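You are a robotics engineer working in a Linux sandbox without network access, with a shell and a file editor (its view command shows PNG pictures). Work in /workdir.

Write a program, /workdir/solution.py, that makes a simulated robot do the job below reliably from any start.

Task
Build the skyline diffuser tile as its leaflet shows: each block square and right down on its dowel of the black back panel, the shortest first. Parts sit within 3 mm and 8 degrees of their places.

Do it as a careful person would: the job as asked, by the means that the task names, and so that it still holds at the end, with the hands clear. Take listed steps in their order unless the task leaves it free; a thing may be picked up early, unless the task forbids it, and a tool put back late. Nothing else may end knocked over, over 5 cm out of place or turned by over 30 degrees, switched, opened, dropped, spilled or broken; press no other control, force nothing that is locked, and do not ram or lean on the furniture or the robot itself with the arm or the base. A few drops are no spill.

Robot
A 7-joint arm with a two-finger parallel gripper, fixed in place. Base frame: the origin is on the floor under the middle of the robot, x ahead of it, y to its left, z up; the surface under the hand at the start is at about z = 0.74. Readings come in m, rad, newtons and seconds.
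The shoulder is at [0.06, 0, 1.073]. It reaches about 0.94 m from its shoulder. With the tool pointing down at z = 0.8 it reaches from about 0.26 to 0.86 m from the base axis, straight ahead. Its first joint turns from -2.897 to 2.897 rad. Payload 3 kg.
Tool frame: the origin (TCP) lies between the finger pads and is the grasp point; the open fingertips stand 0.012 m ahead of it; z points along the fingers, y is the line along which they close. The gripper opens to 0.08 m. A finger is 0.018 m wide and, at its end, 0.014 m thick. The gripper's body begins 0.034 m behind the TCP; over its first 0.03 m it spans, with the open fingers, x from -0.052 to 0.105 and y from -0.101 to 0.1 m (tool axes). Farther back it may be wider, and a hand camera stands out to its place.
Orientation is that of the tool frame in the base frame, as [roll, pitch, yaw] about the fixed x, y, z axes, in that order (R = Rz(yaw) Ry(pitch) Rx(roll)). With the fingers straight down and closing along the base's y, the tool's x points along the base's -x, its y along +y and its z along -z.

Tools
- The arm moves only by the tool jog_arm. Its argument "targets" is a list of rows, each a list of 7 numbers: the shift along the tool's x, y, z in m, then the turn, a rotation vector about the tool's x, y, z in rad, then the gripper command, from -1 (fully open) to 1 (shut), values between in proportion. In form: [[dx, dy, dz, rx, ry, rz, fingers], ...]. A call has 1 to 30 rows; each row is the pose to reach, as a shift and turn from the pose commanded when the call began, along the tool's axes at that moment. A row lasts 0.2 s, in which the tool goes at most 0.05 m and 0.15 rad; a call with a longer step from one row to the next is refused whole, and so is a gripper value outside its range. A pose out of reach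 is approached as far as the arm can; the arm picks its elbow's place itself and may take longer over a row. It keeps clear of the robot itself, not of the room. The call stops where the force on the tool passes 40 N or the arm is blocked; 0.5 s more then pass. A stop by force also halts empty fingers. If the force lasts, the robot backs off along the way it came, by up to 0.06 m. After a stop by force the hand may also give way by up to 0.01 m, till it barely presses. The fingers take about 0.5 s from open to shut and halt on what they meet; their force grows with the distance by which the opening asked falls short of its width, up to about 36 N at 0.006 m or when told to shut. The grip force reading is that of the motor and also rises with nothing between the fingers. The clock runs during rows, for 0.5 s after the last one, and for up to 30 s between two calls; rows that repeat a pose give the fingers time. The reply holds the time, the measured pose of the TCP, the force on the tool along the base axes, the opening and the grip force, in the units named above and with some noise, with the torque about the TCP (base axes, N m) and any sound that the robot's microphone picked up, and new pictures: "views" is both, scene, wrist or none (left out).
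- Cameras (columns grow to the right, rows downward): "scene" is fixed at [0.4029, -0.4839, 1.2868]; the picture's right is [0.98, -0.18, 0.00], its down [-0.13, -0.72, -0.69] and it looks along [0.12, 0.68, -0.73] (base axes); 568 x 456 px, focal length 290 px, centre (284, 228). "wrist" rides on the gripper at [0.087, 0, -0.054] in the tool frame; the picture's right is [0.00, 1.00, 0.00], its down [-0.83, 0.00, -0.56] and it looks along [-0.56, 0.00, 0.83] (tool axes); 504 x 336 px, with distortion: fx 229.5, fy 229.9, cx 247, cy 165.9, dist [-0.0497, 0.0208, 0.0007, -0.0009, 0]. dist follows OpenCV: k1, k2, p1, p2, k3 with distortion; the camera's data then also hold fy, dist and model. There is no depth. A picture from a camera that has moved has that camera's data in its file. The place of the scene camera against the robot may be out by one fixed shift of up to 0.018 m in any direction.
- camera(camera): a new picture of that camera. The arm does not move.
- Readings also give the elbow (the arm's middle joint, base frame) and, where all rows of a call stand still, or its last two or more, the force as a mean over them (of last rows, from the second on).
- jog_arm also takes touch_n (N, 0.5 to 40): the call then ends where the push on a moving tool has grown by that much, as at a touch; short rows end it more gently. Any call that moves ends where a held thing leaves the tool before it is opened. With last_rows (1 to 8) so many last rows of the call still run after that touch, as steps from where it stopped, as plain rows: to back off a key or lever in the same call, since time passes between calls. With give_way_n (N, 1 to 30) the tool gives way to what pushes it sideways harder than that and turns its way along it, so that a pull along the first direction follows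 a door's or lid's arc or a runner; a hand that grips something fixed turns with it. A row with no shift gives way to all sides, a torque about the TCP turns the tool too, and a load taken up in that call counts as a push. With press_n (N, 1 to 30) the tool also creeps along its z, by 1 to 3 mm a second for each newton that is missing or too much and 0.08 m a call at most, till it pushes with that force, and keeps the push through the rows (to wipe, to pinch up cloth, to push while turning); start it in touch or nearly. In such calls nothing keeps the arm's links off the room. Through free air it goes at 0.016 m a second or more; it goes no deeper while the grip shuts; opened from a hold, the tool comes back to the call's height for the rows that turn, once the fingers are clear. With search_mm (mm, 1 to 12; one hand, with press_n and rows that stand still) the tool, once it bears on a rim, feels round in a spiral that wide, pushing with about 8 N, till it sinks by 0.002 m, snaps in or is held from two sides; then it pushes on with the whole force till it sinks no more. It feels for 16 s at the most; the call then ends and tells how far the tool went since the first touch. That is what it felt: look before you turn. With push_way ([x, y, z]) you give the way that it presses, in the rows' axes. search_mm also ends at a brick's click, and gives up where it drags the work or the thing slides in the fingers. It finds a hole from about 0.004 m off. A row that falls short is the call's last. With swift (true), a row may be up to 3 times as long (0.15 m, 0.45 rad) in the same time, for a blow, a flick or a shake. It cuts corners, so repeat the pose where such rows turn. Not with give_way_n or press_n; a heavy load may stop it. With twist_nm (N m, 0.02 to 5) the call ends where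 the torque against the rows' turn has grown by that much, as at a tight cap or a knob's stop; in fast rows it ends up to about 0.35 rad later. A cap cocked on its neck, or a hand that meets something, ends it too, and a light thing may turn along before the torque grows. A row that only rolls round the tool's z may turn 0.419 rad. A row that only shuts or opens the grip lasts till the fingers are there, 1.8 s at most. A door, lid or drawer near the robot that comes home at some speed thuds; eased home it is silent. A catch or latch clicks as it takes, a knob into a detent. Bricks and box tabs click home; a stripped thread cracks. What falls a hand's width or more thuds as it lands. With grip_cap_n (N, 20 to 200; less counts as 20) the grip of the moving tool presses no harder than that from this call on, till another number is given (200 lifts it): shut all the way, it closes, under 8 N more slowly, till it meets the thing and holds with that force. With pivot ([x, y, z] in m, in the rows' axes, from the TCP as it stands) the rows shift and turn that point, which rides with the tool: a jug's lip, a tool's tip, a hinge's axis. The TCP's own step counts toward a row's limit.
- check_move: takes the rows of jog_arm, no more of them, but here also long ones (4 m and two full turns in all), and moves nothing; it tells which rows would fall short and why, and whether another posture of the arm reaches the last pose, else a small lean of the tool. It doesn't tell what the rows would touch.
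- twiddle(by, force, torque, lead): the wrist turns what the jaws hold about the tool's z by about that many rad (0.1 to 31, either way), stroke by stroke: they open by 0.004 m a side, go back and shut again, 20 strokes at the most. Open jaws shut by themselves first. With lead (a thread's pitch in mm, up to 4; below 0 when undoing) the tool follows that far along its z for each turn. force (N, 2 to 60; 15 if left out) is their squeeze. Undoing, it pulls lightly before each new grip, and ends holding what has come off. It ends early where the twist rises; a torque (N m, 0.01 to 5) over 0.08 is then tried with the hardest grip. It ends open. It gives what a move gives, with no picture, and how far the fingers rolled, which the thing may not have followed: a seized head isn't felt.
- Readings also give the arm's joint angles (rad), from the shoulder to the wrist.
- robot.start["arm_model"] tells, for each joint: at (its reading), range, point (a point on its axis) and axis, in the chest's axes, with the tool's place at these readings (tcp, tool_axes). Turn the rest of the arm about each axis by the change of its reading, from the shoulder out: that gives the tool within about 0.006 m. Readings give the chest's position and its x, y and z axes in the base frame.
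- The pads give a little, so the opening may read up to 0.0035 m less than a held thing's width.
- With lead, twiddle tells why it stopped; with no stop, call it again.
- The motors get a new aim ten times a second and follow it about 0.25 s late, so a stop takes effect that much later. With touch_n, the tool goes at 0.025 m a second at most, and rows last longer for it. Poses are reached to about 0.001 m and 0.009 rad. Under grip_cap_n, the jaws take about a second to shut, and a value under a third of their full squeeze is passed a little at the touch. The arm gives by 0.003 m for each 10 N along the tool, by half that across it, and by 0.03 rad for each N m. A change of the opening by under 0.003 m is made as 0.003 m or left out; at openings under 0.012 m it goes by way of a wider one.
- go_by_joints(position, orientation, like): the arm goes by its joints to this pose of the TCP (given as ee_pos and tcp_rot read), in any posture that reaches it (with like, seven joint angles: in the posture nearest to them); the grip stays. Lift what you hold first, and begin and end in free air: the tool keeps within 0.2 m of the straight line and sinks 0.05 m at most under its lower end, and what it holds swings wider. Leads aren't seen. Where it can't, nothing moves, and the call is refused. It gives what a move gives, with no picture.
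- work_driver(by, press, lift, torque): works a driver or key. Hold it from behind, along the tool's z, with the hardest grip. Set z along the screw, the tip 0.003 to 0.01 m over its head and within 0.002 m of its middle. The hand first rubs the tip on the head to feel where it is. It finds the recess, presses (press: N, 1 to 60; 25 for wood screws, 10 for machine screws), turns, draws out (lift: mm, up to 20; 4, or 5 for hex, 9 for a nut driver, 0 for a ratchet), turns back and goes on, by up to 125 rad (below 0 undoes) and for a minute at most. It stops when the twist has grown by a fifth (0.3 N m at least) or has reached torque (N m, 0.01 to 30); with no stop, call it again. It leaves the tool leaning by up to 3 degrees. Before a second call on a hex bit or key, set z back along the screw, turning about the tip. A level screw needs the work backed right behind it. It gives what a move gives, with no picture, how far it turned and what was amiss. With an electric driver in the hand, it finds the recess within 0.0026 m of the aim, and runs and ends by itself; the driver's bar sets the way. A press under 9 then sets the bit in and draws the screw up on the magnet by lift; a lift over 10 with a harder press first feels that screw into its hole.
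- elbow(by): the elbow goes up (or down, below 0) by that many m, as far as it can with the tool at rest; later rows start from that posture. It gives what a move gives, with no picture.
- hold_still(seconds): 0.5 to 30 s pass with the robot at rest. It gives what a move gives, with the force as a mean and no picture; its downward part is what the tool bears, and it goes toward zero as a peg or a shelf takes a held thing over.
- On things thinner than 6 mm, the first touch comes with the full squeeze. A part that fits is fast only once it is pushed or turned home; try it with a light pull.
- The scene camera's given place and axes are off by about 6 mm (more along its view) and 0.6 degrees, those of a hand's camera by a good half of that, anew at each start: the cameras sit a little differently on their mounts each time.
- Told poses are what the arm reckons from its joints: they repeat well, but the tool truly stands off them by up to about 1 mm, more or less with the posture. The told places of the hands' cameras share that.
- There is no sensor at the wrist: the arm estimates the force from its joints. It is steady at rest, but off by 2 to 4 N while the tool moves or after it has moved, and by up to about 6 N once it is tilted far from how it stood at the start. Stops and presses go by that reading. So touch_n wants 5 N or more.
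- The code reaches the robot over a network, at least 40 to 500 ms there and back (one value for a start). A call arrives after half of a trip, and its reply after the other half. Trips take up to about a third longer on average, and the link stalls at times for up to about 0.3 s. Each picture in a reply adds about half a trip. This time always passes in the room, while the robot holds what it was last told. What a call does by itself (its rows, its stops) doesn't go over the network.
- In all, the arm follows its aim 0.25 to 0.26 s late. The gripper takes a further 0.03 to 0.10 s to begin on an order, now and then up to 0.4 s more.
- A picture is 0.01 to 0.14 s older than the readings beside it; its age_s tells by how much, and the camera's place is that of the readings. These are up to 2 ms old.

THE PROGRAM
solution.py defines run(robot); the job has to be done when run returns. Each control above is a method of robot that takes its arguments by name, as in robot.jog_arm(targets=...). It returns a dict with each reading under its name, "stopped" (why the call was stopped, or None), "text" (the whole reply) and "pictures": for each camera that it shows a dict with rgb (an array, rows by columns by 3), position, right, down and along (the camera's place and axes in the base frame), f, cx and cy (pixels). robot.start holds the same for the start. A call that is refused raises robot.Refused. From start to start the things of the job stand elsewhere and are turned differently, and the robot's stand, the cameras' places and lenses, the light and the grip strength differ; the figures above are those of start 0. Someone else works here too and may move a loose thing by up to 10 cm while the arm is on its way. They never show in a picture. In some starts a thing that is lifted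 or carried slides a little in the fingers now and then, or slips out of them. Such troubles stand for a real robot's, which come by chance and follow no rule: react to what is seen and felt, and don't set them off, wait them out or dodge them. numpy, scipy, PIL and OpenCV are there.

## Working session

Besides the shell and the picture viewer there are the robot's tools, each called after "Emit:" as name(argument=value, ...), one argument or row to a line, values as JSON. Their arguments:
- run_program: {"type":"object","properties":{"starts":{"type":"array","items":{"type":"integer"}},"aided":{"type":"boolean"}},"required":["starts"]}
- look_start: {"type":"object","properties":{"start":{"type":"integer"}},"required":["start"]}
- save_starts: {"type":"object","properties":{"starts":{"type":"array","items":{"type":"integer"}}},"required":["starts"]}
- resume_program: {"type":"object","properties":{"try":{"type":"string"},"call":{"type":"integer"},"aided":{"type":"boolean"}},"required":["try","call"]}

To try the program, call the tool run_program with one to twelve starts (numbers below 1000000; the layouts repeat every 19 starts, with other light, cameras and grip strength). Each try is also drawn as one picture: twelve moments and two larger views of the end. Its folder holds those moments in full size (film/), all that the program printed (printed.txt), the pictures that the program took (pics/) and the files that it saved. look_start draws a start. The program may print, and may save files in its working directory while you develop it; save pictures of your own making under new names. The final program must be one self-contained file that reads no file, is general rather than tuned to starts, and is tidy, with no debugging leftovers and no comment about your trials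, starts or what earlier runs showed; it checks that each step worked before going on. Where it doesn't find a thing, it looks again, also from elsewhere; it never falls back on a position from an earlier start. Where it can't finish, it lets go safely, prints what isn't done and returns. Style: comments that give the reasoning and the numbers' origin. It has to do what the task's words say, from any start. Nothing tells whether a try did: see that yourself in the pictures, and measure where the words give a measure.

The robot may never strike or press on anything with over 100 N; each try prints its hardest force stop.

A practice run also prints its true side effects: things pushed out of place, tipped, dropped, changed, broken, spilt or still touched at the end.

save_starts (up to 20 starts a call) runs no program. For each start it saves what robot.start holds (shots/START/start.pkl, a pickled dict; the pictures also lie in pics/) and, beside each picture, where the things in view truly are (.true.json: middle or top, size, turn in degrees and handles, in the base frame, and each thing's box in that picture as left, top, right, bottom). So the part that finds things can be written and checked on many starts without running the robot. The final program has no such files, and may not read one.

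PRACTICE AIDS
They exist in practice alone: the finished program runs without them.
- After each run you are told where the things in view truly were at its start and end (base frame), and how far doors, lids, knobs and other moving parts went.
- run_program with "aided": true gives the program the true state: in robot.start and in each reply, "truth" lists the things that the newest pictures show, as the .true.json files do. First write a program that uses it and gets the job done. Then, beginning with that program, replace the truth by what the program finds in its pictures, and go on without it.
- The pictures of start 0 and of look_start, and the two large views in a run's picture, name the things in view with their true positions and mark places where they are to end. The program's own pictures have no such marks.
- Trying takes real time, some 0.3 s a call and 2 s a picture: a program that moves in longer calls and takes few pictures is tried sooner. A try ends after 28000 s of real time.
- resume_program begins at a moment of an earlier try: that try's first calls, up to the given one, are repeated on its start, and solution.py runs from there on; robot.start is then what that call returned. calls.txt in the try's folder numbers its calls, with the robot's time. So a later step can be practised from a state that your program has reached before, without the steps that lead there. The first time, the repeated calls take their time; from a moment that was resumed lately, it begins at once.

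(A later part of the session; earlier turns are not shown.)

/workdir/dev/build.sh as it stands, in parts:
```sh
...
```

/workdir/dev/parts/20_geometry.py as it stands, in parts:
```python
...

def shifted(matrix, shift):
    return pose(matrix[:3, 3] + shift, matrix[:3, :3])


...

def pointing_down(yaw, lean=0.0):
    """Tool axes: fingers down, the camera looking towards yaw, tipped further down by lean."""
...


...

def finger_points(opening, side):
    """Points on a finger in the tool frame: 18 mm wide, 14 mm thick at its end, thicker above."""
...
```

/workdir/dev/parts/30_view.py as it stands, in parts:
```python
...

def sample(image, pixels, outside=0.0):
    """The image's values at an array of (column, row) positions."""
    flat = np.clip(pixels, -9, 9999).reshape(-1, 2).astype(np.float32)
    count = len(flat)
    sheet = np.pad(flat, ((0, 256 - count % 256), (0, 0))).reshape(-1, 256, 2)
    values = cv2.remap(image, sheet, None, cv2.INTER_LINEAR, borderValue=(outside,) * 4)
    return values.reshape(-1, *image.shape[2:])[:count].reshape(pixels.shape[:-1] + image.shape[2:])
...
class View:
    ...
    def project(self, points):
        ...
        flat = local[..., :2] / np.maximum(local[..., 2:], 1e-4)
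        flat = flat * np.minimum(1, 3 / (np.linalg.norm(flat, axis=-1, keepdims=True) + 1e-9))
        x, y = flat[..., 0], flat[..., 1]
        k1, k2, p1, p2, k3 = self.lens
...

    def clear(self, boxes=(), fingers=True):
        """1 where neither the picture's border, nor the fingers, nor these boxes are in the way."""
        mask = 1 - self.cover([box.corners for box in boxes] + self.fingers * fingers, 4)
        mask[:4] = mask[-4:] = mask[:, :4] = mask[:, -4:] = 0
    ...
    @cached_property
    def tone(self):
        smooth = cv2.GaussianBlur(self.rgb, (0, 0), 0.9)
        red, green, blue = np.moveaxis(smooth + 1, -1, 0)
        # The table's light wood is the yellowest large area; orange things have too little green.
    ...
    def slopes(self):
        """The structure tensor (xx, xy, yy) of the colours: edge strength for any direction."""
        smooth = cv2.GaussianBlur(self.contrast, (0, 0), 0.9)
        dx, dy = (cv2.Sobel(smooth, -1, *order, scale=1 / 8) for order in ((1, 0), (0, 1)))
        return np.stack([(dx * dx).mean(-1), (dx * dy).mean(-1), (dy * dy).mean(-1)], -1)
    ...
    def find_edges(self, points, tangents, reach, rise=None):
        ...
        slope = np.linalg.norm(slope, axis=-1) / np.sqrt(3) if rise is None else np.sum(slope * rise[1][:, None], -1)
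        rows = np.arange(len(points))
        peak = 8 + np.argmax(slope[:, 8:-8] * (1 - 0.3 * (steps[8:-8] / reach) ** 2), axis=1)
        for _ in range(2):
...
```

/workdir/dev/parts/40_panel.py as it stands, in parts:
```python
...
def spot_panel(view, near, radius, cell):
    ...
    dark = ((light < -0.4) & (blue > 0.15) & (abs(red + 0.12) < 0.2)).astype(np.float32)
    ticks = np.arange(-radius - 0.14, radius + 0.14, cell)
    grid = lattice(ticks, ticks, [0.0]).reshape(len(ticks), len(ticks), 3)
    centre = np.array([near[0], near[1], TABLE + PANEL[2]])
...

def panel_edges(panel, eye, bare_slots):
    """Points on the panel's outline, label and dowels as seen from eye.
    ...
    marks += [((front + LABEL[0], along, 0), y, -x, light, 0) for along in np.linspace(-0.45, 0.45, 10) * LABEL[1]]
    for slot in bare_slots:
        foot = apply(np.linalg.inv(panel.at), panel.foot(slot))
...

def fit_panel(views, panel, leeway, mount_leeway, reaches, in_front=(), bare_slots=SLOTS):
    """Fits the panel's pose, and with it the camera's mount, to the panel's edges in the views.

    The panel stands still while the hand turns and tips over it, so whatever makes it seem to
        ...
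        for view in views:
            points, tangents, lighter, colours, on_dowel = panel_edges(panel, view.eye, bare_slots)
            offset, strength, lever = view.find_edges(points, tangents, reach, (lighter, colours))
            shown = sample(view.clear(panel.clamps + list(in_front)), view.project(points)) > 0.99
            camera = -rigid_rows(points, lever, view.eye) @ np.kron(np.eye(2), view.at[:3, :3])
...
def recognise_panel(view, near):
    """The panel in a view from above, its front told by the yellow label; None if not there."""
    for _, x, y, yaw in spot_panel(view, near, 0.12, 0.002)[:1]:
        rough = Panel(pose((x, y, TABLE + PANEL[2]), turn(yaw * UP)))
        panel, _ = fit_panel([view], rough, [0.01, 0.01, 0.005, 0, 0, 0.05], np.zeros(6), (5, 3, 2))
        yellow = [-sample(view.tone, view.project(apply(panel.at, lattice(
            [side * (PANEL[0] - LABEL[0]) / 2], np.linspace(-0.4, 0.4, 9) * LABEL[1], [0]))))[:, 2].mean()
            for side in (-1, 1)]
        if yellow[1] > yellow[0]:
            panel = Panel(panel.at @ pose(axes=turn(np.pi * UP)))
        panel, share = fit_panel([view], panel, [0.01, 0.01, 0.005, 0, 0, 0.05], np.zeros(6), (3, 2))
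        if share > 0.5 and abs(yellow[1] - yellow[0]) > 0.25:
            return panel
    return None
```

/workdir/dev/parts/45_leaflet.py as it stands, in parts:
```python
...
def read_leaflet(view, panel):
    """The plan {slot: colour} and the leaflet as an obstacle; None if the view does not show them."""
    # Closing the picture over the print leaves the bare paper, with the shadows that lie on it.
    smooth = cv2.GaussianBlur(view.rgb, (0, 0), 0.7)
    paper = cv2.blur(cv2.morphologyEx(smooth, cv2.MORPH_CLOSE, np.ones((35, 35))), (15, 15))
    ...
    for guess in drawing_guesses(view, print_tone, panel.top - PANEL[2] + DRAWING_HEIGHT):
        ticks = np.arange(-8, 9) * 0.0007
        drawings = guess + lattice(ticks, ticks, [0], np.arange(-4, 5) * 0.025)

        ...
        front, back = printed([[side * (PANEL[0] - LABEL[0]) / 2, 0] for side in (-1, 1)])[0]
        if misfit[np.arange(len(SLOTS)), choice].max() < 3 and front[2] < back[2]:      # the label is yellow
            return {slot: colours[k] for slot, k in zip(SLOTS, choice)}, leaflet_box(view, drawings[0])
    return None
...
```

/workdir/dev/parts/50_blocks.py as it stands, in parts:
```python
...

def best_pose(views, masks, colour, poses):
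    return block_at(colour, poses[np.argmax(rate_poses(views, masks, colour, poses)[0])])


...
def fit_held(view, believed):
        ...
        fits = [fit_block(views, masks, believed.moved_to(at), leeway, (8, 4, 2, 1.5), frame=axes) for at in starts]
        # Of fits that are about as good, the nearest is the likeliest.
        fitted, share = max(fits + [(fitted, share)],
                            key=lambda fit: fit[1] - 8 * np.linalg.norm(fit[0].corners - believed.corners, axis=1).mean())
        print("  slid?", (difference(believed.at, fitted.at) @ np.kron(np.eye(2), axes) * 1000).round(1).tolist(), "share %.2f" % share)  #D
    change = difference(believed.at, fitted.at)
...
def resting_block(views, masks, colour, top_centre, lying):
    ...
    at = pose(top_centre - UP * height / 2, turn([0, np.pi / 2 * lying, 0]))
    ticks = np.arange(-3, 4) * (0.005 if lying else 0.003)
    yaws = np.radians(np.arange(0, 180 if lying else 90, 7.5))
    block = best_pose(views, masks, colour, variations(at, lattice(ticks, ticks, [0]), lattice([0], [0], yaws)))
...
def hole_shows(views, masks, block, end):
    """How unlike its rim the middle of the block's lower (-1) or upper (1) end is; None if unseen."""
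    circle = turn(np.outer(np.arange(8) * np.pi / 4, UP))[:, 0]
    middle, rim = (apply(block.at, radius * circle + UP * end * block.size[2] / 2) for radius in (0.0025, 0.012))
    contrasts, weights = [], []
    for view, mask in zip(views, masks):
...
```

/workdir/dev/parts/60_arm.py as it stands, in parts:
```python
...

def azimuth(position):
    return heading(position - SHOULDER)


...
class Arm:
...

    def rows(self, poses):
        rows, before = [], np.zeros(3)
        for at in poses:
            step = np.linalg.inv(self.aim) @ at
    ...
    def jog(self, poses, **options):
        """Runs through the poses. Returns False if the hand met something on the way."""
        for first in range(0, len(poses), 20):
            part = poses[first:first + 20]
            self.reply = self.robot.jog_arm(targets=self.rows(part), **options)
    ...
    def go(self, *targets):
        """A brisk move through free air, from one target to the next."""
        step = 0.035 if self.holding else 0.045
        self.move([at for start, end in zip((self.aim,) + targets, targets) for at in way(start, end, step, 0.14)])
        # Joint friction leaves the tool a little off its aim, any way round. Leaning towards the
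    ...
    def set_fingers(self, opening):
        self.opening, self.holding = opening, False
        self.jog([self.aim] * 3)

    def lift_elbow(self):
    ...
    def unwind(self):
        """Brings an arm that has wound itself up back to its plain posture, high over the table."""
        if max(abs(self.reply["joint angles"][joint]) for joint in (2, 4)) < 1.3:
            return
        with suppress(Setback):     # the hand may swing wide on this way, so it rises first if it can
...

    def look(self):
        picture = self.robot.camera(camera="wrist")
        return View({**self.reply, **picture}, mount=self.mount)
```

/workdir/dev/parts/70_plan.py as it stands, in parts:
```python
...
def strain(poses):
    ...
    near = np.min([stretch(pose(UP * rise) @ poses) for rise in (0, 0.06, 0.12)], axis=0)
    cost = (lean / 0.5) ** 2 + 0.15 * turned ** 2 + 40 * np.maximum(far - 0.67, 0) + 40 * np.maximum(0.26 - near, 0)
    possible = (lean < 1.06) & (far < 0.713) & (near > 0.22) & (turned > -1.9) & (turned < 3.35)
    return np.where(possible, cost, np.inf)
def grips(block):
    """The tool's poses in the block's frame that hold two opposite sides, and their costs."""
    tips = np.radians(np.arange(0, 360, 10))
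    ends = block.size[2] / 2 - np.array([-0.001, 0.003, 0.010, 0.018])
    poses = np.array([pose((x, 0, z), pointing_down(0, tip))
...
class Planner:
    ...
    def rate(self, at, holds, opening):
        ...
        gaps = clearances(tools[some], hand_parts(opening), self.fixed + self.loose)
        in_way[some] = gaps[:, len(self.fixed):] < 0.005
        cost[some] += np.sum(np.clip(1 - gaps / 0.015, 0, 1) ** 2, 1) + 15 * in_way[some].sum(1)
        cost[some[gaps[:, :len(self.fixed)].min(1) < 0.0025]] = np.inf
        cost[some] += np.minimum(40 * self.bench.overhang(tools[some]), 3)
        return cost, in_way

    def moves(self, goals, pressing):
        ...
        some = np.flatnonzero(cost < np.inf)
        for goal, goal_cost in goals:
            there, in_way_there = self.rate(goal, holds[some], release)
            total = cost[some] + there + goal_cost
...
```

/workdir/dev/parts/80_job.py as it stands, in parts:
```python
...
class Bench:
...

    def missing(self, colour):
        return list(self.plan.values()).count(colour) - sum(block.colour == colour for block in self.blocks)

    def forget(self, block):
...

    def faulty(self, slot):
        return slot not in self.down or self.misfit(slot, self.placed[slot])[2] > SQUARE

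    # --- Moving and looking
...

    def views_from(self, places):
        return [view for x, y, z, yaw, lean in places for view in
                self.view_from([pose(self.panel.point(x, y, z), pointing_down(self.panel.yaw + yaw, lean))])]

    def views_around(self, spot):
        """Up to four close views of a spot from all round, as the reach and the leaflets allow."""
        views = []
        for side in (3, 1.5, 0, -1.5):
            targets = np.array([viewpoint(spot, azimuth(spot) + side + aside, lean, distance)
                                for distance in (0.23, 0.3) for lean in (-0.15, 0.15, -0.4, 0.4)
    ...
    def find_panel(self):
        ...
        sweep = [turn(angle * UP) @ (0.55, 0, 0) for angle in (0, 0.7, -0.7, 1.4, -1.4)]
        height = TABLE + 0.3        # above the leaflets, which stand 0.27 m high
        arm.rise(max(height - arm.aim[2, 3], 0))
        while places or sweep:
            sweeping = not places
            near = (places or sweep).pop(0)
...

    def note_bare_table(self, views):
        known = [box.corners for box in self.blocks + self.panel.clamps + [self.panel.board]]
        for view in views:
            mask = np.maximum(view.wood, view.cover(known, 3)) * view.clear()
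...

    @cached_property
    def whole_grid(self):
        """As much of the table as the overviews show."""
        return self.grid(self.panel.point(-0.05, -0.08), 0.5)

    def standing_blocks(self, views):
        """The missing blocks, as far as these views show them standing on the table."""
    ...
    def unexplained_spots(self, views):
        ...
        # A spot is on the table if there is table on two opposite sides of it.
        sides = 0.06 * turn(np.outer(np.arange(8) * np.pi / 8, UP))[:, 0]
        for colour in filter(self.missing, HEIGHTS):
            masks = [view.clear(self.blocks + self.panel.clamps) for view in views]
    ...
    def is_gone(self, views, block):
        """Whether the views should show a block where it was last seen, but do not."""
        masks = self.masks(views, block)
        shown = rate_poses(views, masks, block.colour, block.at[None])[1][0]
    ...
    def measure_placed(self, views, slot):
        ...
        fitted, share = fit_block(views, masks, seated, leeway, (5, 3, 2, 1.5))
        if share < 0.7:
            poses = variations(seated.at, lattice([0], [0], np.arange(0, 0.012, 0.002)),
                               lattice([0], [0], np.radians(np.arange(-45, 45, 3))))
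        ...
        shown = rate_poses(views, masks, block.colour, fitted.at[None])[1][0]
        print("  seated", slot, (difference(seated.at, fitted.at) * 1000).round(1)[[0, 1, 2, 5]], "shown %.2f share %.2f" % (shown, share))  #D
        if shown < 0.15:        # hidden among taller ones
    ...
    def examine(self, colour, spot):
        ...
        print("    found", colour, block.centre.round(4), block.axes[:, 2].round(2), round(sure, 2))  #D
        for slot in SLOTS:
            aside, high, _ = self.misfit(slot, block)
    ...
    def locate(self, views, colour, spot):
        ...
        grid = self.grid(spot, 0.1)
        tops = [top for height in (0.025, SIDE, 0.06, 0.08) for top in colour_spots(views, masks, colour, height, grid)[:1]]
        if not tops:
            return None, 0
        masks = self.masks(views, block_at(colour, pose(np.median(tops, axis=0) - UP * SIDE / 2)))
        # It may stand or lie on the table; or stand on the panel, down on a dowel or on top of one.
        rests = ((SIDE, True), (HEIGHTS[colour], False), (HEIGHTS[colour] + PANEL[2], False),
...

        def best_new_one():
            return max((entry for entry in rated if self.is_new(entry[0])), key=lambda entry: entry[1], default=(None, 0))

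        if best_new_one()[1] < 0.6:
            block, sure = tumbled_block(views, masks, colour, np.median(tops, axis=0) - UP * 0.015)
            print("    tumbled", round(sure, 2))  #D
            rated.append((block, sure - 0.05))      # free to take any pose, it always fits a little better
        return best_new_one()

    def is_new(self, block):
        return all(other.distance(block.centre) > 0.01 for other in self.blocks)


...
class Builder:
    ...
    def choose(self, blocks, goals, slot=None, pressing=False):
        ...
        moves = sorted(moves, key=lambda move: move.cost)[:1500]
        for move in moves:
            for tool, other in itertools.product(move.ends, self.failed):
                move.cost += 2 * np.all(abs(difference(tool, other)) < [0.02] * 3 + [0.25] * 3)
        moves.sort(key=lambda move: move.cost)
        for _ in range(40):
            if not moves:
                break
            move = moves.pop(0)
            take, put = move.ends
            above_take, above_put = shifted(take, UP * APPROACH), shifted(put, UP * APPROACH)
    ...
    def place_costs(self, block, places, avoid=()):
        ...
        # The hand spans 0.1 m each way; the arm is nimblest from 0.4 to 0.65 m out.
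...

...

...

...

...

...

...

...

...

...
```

```bash
cd /workdir/dev; cp -r parts parts_before_tidy; cat > parts/10_head.py <<'E'
"""Builds the skyline diffuser tile.

The program finds the back panel, calibrates the hand camera on it and reads the colour plan
from the leaflet. Then it takes the blocks, shortest first. Each is looked at before the grip,
measured in the hand over its dowel, lowered by feel past its neighbours, pressed down and
checked in a picture. A block that has been moved or dropped is searched for again, and stood
up if it has fallen over.

Lengths are in m, angles in rad, forces in N. Poses are 4 x 4 matrices in the base frame.
"""
import itertools
from contextlib import suppress
from dataclasses import dataclass
from functools import cached_property

import cv2
import numpy as np
from scipy.ndimage import gaussian_filter1d, maximum_filter
from scipy.optimize import linear_sum_assignment
from scipy.spatial.transform import Rotation

# --- The kit: the measured sizes and colours of its parts. Where they stand is found by camera. ---
SIDE = 0.040                    # every block is 40 mm square
HEIGHTS = {"white": 0.028, "orange": 0.043, "teal": 0.058, "grey": 0.073, "brown": 0.088}
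PANEL = np.array([0.101, 0.224, 0.012])     # front to back, left to right, thickness
LABEL = np.array([0.008, 0.060])            # the yellow FRONT label, at the front edge
CLAMP = np.array([0.026, 0.028, 0.026])     # holds each end of the panel; bolt head included
PITCH = 0.041                   # between dowels, which leaves 1 mm between blocks
DOWEL = np.array([0.008, 0.008, 0.014])
SLOTS = list(itertools.product(range(2), range(5)))     # (row from the front, column from the left)
LEAFLET = np.array([0.10, 0.42, 0.297])     # the depth of its stand, and an A3 sheet
LEAFLET_LEAN = 0.45
DRAWING_SCALE = 0.335           # the drawing FROM ABOVE, against the real panel
DRAWING_HEIGHT = 0.063          # of its middle over the table
DRAWING_ASIDE = 0.151           # from its middle to the sheet's

# Colours as (brightness, red over green, blue over green), all logarithms and all relative to
# the wooden table in the same picture, which cancels the light and the camera's colour cast.
# Per colour: a face that looks up, a face that looks sideways, and the spread about them.
TONES = {
    "white": ((0.35, -0.15, 0.28), (-0.40, -0.02, 0.12), (0.35, 0.07, 0.10)),
    "orange": ((-0.30, 0.45, -0.35), (-1.00, 0.58, -0.65), (0.45, 0.15, 0.35)),
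    "teal": ((-0.43, -0.85, 0.35), (-1.00, -0.75, 0.24), (0.50, 0.28, 0.20)),
    "grey": ((-0.22, -0.18, 0.37), (-0.75, -0.09, 0.26), (0.30, 0.07, 0.10)),
    "brown": ((-0.74, 0.13, 0.12), (-1.20, 0.19, -0.03), (0.32, 0.08, 0.15)),
}
# The same for the printed colours, relative to the paper round them.
PRINTED = {"white": (-0.26, 0.01, -0.05), "orange": (-0.89, 0.63, -0.49), "teal": (-1.06, -0.57, 0.03),
           "grey": (-0.83, -0.01, 0.04), "brown": (-1.24, 0.24, -0.14)}
PRINT_SPREAD = np.array([0.15, 0.12, 0.15])

# --- The robot, from its description. ---
TABLE = 0.74                    # the work surface; checked against the pictures of the panel
SHOULDER = np.array([0.06, 0.0, 1.073])
FULLY_OPEN = 0.08
FINGERTIP = 0.012               # ahead of the TCP
CAMERA = np.array([0.087, 0.0, -0.054])     # in the tool frame
CAMERA_SLANT = 0.595            # between the camera's view and the fingers
UP = np.array([0.0, 0.0, 1.0])

# --- How the work is done. ---
OPENINGS = (0.068, 0.052)       # to take a block: 14 or 6 mm to spare on each side
RELEASE = 0.047                 # to let go of it between its neighbours
APPROACH = 0.09                 # above a grip: there the fingers clear the tallest block
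TOUCH = 10                      # the force reading is off by up to 6 N while the arm moves
SEATED = 0.0018                 # how far above the panel a block may measure; the task allows 3 mm
SQUARE = 0.045                  # how far it may be turned; by then a corner fills the 1 mm gap
SURE = 0.3                      # the least certainty for a block; a perfect match would give 1
CELL = 0.003                    # of the grid on which blocks are looked for; about 1.5 px from afar
PATIENCE = 14                   # steps without a new block on the panel; one fall can take five

# Places for the hand as (x, y, z, yaw, lean) in the frame of the panel, once that is found.
# From 0.38 m up, a picture takes in about 0.9 m by 0.6 m of the table.
OVERVIEW = ((-0.06, 0.11, 0.38, 0, 0.33), (-0.06, -0.18, 0.38, 0, 0.33))
OUTSKIRTS = ((-0.2, 0.05, 0.38, 0, 0.45), (-0.2, -0.3, 0.38, 0, 0.45), (0, -0.35, 0.38, 0, 0.1),
             (0, 0.1, 0.38, 0, 0.1))
# A leaflet is looked for behind the panel first, then to its sides.
READING_PLACES = ((0.06, -0.10, 0.24, 0, -0.1), (0.06, -0.2, 0.3, 0, -0.1), (0.06, 0.05, 0.3, 0, -0.2),
                  (0, 0, 0.3, 1.5, -0.4), (0, 0, 0.3, -1.5, -0.4))
# Two views of the tile, so that a low block hidden by a tall one in one shows in the other.
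TILE_PLACES = ((-0.06, 0.05, 0.21, 0, 0.3), (-0.09, -0.05, 0.21, 0, 0.15))
# Turning the hand shows the camera's sideways errors; tipping it shows the one along the fingers.
CALIBRATION_PLACES = ((0, 0.04, 0.14, -np.pi / 2, 0), (-0.07, 0, 0.14, 0, -0.3), (0, 0, 0.14, 0, 0.3),
                      (0, -0.04, 0.14, np.pi / 2, 0))


class Setback(Exception):
    """A step did not work out; the block is looked for again and taken afresh."""


class GiveUp(Exception):
    """The job cannot be finished."""


E
cat > edit1.py <<'E'
import sys
def sub(f, a, b, n=1):
    p='/workdir/dev/parts/'+f; s=open(p).read()
    if s.count(a)!=n: print('MISMATCH',f,s.count(a),a[:70]); return
    open(p,'w').write(s.replace(a,b))
E
cat > e.py <<'E'
from edit1 import sub
f='20_geometry.py'
sub(f,'''def shifted(matrix, shift):
''','''def shifted(matrix, shift):
''')
sub(f,'''def pointing_down(yaw, lean=0.0):''','''def compass(count, span=2 * np.pi):
    """Level unit vectors, evenly spread over the span."""
    return turn(np.outer(np.arange(count) * span / count, UP))[:, :, 0]


def pointing_down(yaw, lean=0.0):''')
sub(f,'''def finger_points(opening, side):''','''def finger_points(opening, side):''')

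f='30_view.py'
sub(f,'''    flat = np.clip(pixels, -9, 9999).reshape(-1, 2).astype(np.float32)
    count = len(flat)
''','''    flat = np.clip(pixels, -9, 9999).reshape(-1, 2).astype(np.float32)
    count = len(flat)
    # remap wants its positions laid out as a picture, with sides of under 32767.
''')
sub(f,'''def sample(image, pixels, outside=0.0):
    """The image's values at an array of (column, row) positions."""''','''def sample(image, pixels):
    """The image's values at an array of (column, row) positions; 0 outside it."""''')
sub(f,'''cv2.INTER_LINEAR, borderValue=(outside,) * 4)''','''cv2.INTER_LINEAR)''')
sub(f,'''    def clear(self, boxes=(), fingers=True):''','''    def clear(self, boxes=()):''')
sub(f,'''        mask = 1 - self.cover([box.corners for box in boxes] + self.fingers * fingers, 4)''',
'''        mask = 1 - self.cover([box.corners for box in boxes] + self.fingers, 4)    # 4 px: the edge search's reach''')
sub(f,'''    def tone(self):
''','''    def tone(self):
        """The picture's colours relative to the table's."""
''')
sub(f,'''        flat = flat * np.minimum(1, 3 / (np.linalg.norm(flat, axis=-1, keepdims=True) + 1e-9))
''','''        # The lens formula folds back far outside the picture, whose corners lie at about 1.4.
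        flat = flat * np.minimum(1, 3 / (np.linalg.norm(flat, axis=-1, keepdims=True) + 1e-9))
''')
sub(f,'''        rows = np.arange(len(points))
        peak = 8''','''        # The strongest edge wins, the nearer of two alike; a parabola through its peak places it.
        rows = np.arange(len(points))
        peak = 8''')
sub(f,'''    @cached_property
    def contrast(self):
        """Colours on a logarithmic scale, so that an edge is as strong in shade as in light."""
        return np.log(self.rgb + 20)

''','')
sub(f,'''        smooth = cv2.GaussianBlur(self.contrast, (0, 0), 0.9)
''','''        # On a logarithmic scale an edge is as strong in shade as in light.
        smooth = cv2.GaussianBlur(np.log(self.rgb + 20), (0, 0), 0.9)
''')

f='40_panel.py'
sub(f,'''def panel_edges(panel, eye, bare_slots):''','''def panel_edges(panel, eye):''')
sub(f,'''    for slot in bare_slots:''','''    for slot in SLOTS:''')
sub(f,'''reaches, in_front=(), bare_slots=SLOTS):''','''reaches):''')
sub(f,'''panel_edges(panel, view.eye, bare_slots)''','''panel_edges(panel, view.eye)''')
sub(f,'''view.clear(panel.clamps + list(in_front))''','''view.clear(panel.clamps)''')
sub(f,'''    """Fits the panel's pose, and with it the camera's mount, to the panel's edges in the views.
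''','''    """Fits the bare panel's pose, and with it the camera's mount, to its edges in the views.
''')
sub(f,'''    ticks = np.arange(-radius - 0.14, radius + 0.14, cell)
''','''    ticks = np.arange(-radius - 0.14, radius + 0.14, cell)      # 0.14: half the panel and its surround
''')
sub(f,'''    for _, x, y, yaw in spot_panel(view, near, 0.12, 0.002)[:1]:
        rough = Panel(pose((x, y, TABLE + PANEL[2]), turn(yaw * UP)))
        panel, _ = fit_panel([view], rough, [0.01, 0.01, 0.005, 0, 0, 0.05], np.zeros(6), (5, 3, 2))
        yellow = [-sample(view.tone, view.project(apply(panel.at, lattice(
            [side * (PANEL[0] - LABEL[0]) / 2], np.linspace(-0.4, 0.4, 9) * LABEL[1], [0]))))[:, 2].mean()
            for side in (-1, 1)]
        if yellow[1] > yellow[0]:
            panel = Panel(panel.at @ pose(axes=turn(np.pi * UP)))
        panel, share = fit_panel([view], panel, [0.01, 0.01, 0.005, 0, 0, 0.05], np.zeros(6), (3, 2))
        if share > 0.5 and abs(yellow[1] - yellow[0]) > 0.25:
            return panel
    return None
''','''    spots = spot_panel(view, near, 0.12, 0.002)
    if not spots:
        return None
    _, x, y, yaw = spots[0]
    leeway = [0.01, 0.01, 0.005, 0, 0, 0.05]        # it lies level
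    rough = Panel(pose((x, y, TABLE + PANEL[2]), turn(yaw * UP)))
    panel, _ = fit_panel([view], rough, leeway, np.zeros(6), (5, 3, 2))
    label = lattice([(LABEL[0] - PANEL[0]) / 2], np.linspace(-0.4, 0.4, 9) * LABEL[1], [0])
    front, back = (sample(view.tone, view.project(apply(panel.at, side * label)))[:, 2].mean() for side in (1, -1))
    if back < front:        # yellow has the least blue
        panel = Panel(panel.at @ QUARTER_TURNS[2])
    panel, share = fit_panel([view], panel, leeway, np.zeros(6), (3, 2))
    return panel if share > 0.5 and abs(front - back) > 0.25 else None
''')

f='45_leaflet.py'
sub(f,'''    # Closing the picture over the print leaves the bare paper, with the shadows that lie on it.
''','''    # Closing the picture over the print, which is under 35 px across, leaves the bare paper with
    # the shadows that lie on it.
''')
sub(f,'''        ticks = np.arange(-8, 9) * 0.0007
''','''        ticks = np.arange(-8, 9) * 0.0007       # in steps of about a pixel
''')
sub(f,'''        if misfit[np.arange(len(SLOTS)), choice].max() < 3 and front[2] < back[2]:      # the label is yellow
''','''        # Every square has to be within three spreads of its ink, and the yellow label at the front.
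        if misfit[np.arange(len(SLOTS)), choice].max() < 3 and front[2] < back[2]:
''')

f='50_blocks.py'
sub(f,'''    circle = turn(np.outer(np.arange(8) * np.pi / 4, UP))[:, 0]
    middle, rim = (apply(block.at, radius * circle + UP * end * block.size[2] / 2) for radius in (0.0025, 0.012))
''','''    # The hole is as wide as a dowel: one ring of points lies well within it, the other well outside.
    middle, rim = (apply(block.at, radius * compass(8) + UP * end * block.size[2] / 2) for radius in (0.0025, 0.012))
''')
sub(f,'''        # Of fits that are about as good, the nearest is the likeliest.
        fitted, share = max(fits + [(fitted, share)],
                            key=lambda fit: fit[1] - 8 * np.linalg.norm(fit[0].corners - believed.corners, axis=1).mean())
''','''        # Of fits that are about as good, the nearest is the likeliest: 10 mm weigh as much as 8 % of the edges.
        fitted, share = max(fits + [(fitted, share)], key=lambda fit: fit[1] - 8 * np.linalg.norm(
            fit[0].corners - believed.corners, axis=1).mean())
''')
sub(f,'''def best_pose(views, masks, colour, poses):
''','''def best_pose(views, masks, colour, poses):
    """The block at that one of the poses which explains the views best."""
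''')
sub(f,'''    ticks = np.arange(-3, 4) * (0.005 if lying else 0.003)
''','''    # A long face places the patch of colour less sharply. The steps lie within the fit's reach.
    ticks = np.arange(-3, 4) * (0.005 if lying else 0.003)
''')

f='60_arm.py'
sub(f,'''def azimuth(position):
''','''def azimuth(position):
    """The direction in which the arm points to reach a position."""
''')
sub(f,'''    def rows(self, poses):
''','''    def rows(self, poses):
        """The poses as rows for jog_arm."""
''')
sub(f,'''        for first in range(0, len(poses), 20):
''','''        for first in range(0, len(poses), 20):      # a call takes 30 rows at most
''')
sub(f,'''        step = 0.035 if self.holding else 0.045
''','''        step = 0.035 if self.holding else 0.045     # a row may go 0.05 m and turn 0.15 rad
''')
sub(f,'''        self.jog([self.aim] * 3)
''','''        self.jog([self.aim] * 3)        # the fingers take 0.5 s
''')
sub(f,'''        if max(abs(self.reply["joint angles"][joint]) for joint in (2, 4)) < 1.3:
''','''        # The third and fifth joints are near 0 in that posture; 1.3 is about half way to their stops.
        if max(abs(self.reply["joint angles"][joint]) for joint in (2, 4)) < 1.3:
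''')
sub(f,'''    def look(self):
''','''    def look(self):
        """A view from the hand camera."""
''')

f='70_plan.py'
sub(f,'''    cost = (lean / 0.5) ** 2 + 0.15 * turned ** 2 + 40 * np.maximum(far - 0.67, 0) + 40 * np.maximum(0.26 - near, 0)
''','''    # The last 40 to 50 mm before either limit cost more and more. Past a lean of 60 degrees the
    # wrist would come down to the table.
    cost = (lean / 0.5) ** 2 + 0.15 * turned ** 2 + 40 * (np.maximum(far - 0.67, 0) + np.maximum(0.26 - near, 0))
''')
sub(f,'''    tips = np.radians(np.arange(0, 360, 10))
''','''    # The hand may come from any side in the pads' plane, and grip either end, lightly or deeply.
    tips = np.radians(np.arange(0, 360, 10))
''')
sub(f,'''        in_way[some] = gaps[:, len(self.fixed):] < 0.005
''','''        # Fixed things are known to about 1 mm and loose ones to 2 or 3, so the hand needs 2.5 and
        # 5 mm of room; up to 15 mm more is better. Clearing a block away is worth avoiding at length.
        in_way[some] = gaps[:, len(self.fixed):] < 0.005
''')
sub(f,'''        cost[some] += np.minimum(40 * self.bench.overhang(tools[some]), 3)
''','''        # Things that are not part of the kit are known only as places where no table was seen.
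        cost[some] += np.minimum(40 * self.bench.overhang(tools[some]), 3)
''')

f='80_job.py'
sub(f,'''        sides = 0.06 * turn(np.outer(np.arange(8) * np.pi / 8, UP))[:, 0]
''','''        sides = 0.06 * compass(8, np.pi)
''')
sub(f,'''        ring = [0.0025 * turn(angle * UP)[0] for angle in np.arange(6) * np.pi / 3]
        for attempt, aside in enumerate([np.zeros(3)] * 2 + ring):
''','''        for attempt, aside in enumerate(np.r_[np.zeros((2, 3)), 0.0025 * compass(6)]):
''')
sub(f,'''        pulls = 0.07 * turn(np.outer(np.arange(12) * np.pi / 6, UP))[:, 0]
''','''        pulls = 0.07 * compass(12)
''')
sub(f,'''while idle < 14:''','''while idle < PATIENCE:''')
E
python3 e.py; grep -n "sample(.*outside\|\.contrast" parts/*.py; awk 'length>118 && !/#D$/ {print FILENAME": "FNR": "length}' parts/*.py
```

```text
parts/80_job.py: 307: 124
parts/80_job.py: 319: 122
parts/80_job.py: 374: 119
parts/80_job.py: 409: 121
parts/80_job.py: 582: 123
```

```bash
cd /workdir/dev; cat > e.py <<'E'
from edit1 import sub
f='70_plan.py'
sub(f,'''        # Fixed things are known to about 1 mm and loose ones to 2 or 3, so the hand needs 2.5 and
        # 5 mm of room; up to 15 mm more is better. Clearing a block away is worth avoiding at length.
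''','''        # Fixed things are known to about 1 mm and loose ones to 2 or 3, so the hand needs 2.5 and
        # 5 mm of room, and likes 15. Clearing a block away costs more than any awkward grip.
''')
sub(f,'''        for goal, goal_cost in goals:
''','''        for goal, goal_cost in goals:       # the best 25 for each leave enough to fall back on
''')
f='80_job.py'
sub(f,'''    def missing(self, colour):
''','''    def missing(self, colour):
        """How many blocks of the colour are not accounted for."""
''')
sub(f,'''    def faulty(self, slot):
''','''    def faulty(self, slot):
        """Whether the block in the slot is not yet known to be right down and square."""
''')
sub(f,'''    def views_from(self, places):
''','''    def views_from(self, places):
        """Views from those of the places, given in the panel's frame, that the arm gets to."""
''')
sub(f,'''        views = []
        for side in (3, 1.5, 0, -1.5):
''','''        views = []
        for side in (3, 1.5, 0, -1.5):      # from 0.23 m, a pixel is a millimetre
''')
sub(f,'''        height = TABLE + 0.3        # above the leaflets, which stand 0.27 m high
        arm.rise(max(height - arm.aim[2, 3], 0))
''','''        height = TABLE + 0.3        # above the leaflets, which stand 0.27 m high
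        with suppress(Setback):
            arm.rise(max(height - arm.aim[2, 3], 0))
''')
sub(f,'''    def note_bare_table(self, views):
''','''    def note_bare_table(self, views):
        """Marks the places where these views show the table, or things that are known."""
''')
sub(f,'''        """Whether the views should show a block where it was last seen, but do not."""
''','''        """Whether the views should show most of a block where it was last seen, but lack its edges."""
''')
sub(f,'''        if share < 0.7:
            poses''','''        if share < 0.7:         # it may be turned, or stand proud, by more than the fit reaches
            poses''')
sub(f,'''        print("  seated", slot''','''        print("  seated", slot''')
sub(f,'''        tops = [top for height in (0.025, SIDE, 0.06, 0.08) for top in colour_spots(views, masks, colour, height, grid)[:1]]
        if not tops:
            return None, 0
        masks = self.masks(views, block_at(colour, pose(np.median(tops, axis=0) - UP * SIDE / 2)))
''','''        # Roughly first, at heights that span the blocks' own, to learn what stands in front of it.
        tops = [top for height in (0.025, SIDE, 0.06, 0.08)
                for top in colour_spots(views, masks, colour, height, grid)[:1]]
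        if not tops:
            return None, 0
        rough = np.median(tops, axis=0)
        masks = self.masks(views, block_at(colour, pose(rough - UP * SIDE / 2)))
''')
sub(f,'''        def best_new_one():
            return max((entry for entry in rated if self.is_new(entry[0])), key=lambda entry: entry[1], default=(None, 0))

        if best_new_one()[1] < 0.6:
            block, sure = tumbled_block(views, masks, colour, np.median(tops, axis=0) - UP * 0.015)
''','''        def best_new_one():
            new = [(block, sure) for block, sure in rated if self.is_new(block)]
            return max(new, key=lambda entry: entry[1], default=(None, 0))

        if best_new_one()[1] < 2 * SURE:        # none of these fits really well; it may lean on something
            block, sure = tumbled_block(views, masks, colour, rough - UP * 0.015)
''')
sub(f,'''    def is_new(self, block):
''','''    def is_new(self, block):
        """Whether the block is not just one of the known ones, found once more."""
''')
sub(f,'''        for move in moves:
            for tool, other in itertools.product(move.ends, self.failed):
''','''        for move in moves:      # what went wrong before is tried another way, if there is one
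            for tool, other in itertools.product(move.ends, self.failed):
''')
sub(f,'''        for _ in range(40):
            if not moves:
                break
            move = moves.pop(0)
''','''        # The costs know the arm's reach only roughly, so the robot is asked; 40 questions at most.
        for _ in range(40):
            if not moves:
                break
            move = moves.pop(0)
''')
sub(f,'''        return 30 * np.maximum(0.13 - room, 0) + 20 * (1 - bare) + 20 * np.maximum(abs(reach - 0.525) - 0.125, 0), room
''','''        cost = 30 * np.maximum(0.13 - room, 0) + 20 * (1 - bare) + 20 * np.maximum(abs(reach - 0.525) - 0.125, 0)
        return cost, room
''')
sub(f,'''        places = self.bench.whole_grid[::10, ::10].reshape(-1, 3)
        places = places[self.bench.is_bare(places[:, None] + lattice(*[np.linspace(-0.06, 0.06, 9)] * 2, [0])).all(1)]
''','''        places = self.bench.whole_grid[::10, ::10].reshape(-1, 3)
        footprint = lattice(*[np.linspace(-0.06, 0.06, 9)] * 2, [0])        # of the open fingers, any way round
        places = places[self.bench.is_bare(places[:, None] + footprint).all(1)]
''')
sub(f,'''        fitted, share = fit_block(views, bench.masks(views, block), block, [0.003, 0.003, 0, 0, 0, 0.05], (6, 4, 2, 1.5))
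''','''        leeway = [0.003, 0.003, 0, 0, 0, 0.05]      # it stays on what it rests on
        fitted, share = fit_block(views, bench.masks(views, block), block, leeway, (6, 4, 2, 1.5))
''')
sub(f,'''        over = block.top - take[2, 3] + FINGERTIP + 0.015
''','''        over = block.top - take[2, 3] + FINGERTIP + 0.015       # the fingertips 15 mm over its top
''')
sub(f,'''    def tool_for(self, at):
''','''    def tool_for(self, at):
        """The tool's pose that brings the held block to a pose."""
''')
sub(f,'''        arm.feel(-at - UP * 0.012)
''','''        arm.feel(-at - UP * 0.012)      # aimed below the panel, so that it ends at a touch
''')
sub(f,'''            self.arm.feel(-UP * (max(height(), 0) + 0.025), force)
''','''            self.arm.feel(-UP * (max(height(), 0) + 0.025), force)      # the arm gives 3 mm for each 10 N
''')
sub(f,'''            self.lower(slot, goal, aside, 0.003 if attempt else 0.0015)
''','''            self.lower(slot, goal, aside, 0.003 if attempt else 0.0015)     # a wider berth after a miss
''')
sub(f,'''    def find_again(self, block):
''','''    def find_again(self, block):
        """Checks how a block has come to rest after it was let go."""
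''')
sub(f,'''    def check_placed(self, slot):
''','''    def check_placed(self, slot):
        """Checks from close by how a block sits on its dowel."""
''')
sub(f,'''        pulls = 0.07 * compass(12)
''','''        pulls = 0.07 * compass(12)      # enough to make room for a finger and for the hand's lean
''')
sub(f,'''        for pull, cost in zip(pulls, costs):
            passed = np.array([shifted(np.eye(4), share * pull) for share in (0.3, 0.6, 1)])
            goals.append((shifted(block.at, pull), cost + 3 * np.sum(clearances(passed, [block], others).min(1) < -0.002)))
''','''        for pull, cost in zip(pulls, costs):
            passed = np.array([pose(share * pull) for share in (0.3, 0.6, 1)])
            blocked = clearances(passed, [block], others).min(1) < -0.002       # it may touch something now
            goals.append((shifted(block.at, pull), cost + 3 * blocked.sum()))
''')
sub(f,'''        if fallen:
            self.stand_up(max(fallen, key=lambda block: block.top))
''','''        if fallen:      # these first, the uppermost first: one may lie across the dowels or on another
            self.stand_up(max(fallen, key=lambda block: block.top))
''')
sub(f,'''    def build(self):
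        bench = self.bench
''','''    def build(self):
        """Works step by step until a last look at the tile shows nothing left to do."""
        bench = self.bench
''')
sub(f,'''            except Setback as setback:
''','''            except (Setback, self.arm.robot.Refused) as setback:
''')
sub(f,'''    def report(self):
''','''    def report(self):
        """Prints what is not done."""
''')
sub(f,'''def run(robot):
''','''def run(robot):
    """Builds the tile; if that cannot be done, lets go safely and says what is left."""
''')
E
python3 e.py; awk 'length>118 && !/#D$/ {print FILENAME": "FNR": "length}' parts/*.py
cat > final.sh <<'E'
#!/bin/sh
cd /workdir/dev; cat parts/*.py | grep -v '#D$' | python3 -c "import sys; print(sys.stdin.read().rstrip())" > ../solution.py; python3 -m py_compile ../solution.py; rm -rf ../__pycache__
E
chmod +x final.sh; ./final.sh; python3 -m pyflakes ../solution.py 2>&1 | head; python3 - <<'E'
import ast,re
s=open('/workdir/solution.py').read()
t=ast.parse(s)
names=[n.name for n in ast.walk(t) if isinstance(n,(ast.FunctionDef,ast.ClassDef))]+[x.id for n in t.body if isinstance(n,ast.Assign) for x in n.targets if isinstance(x,ast.Name)]
for n in names:
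    if len(re.findall(r'\b'+n+r'\b',s))<2: print('unused',n)
for f in ast.walk(t):
    if isinstance(f,ast.FunctionDef):
        loads={n.id for n in ast.walk(f) if isinstance(n,ast.Name) and isinstance(n.ctx,ast.Load)}
        st={n.id for n in ast.walk(f) if isinstance(n,ast.Name) and isinstance(n.ctx,ast.Store)}|{a.arg for a in f.args.args}
        u=st-loads-{'_','self'}
        if u: print(f.name,u)
print(len(s.splitlines()))
E
./build.sh
```

```text
python3.13: No module named pyflakes
unused run
1818
```

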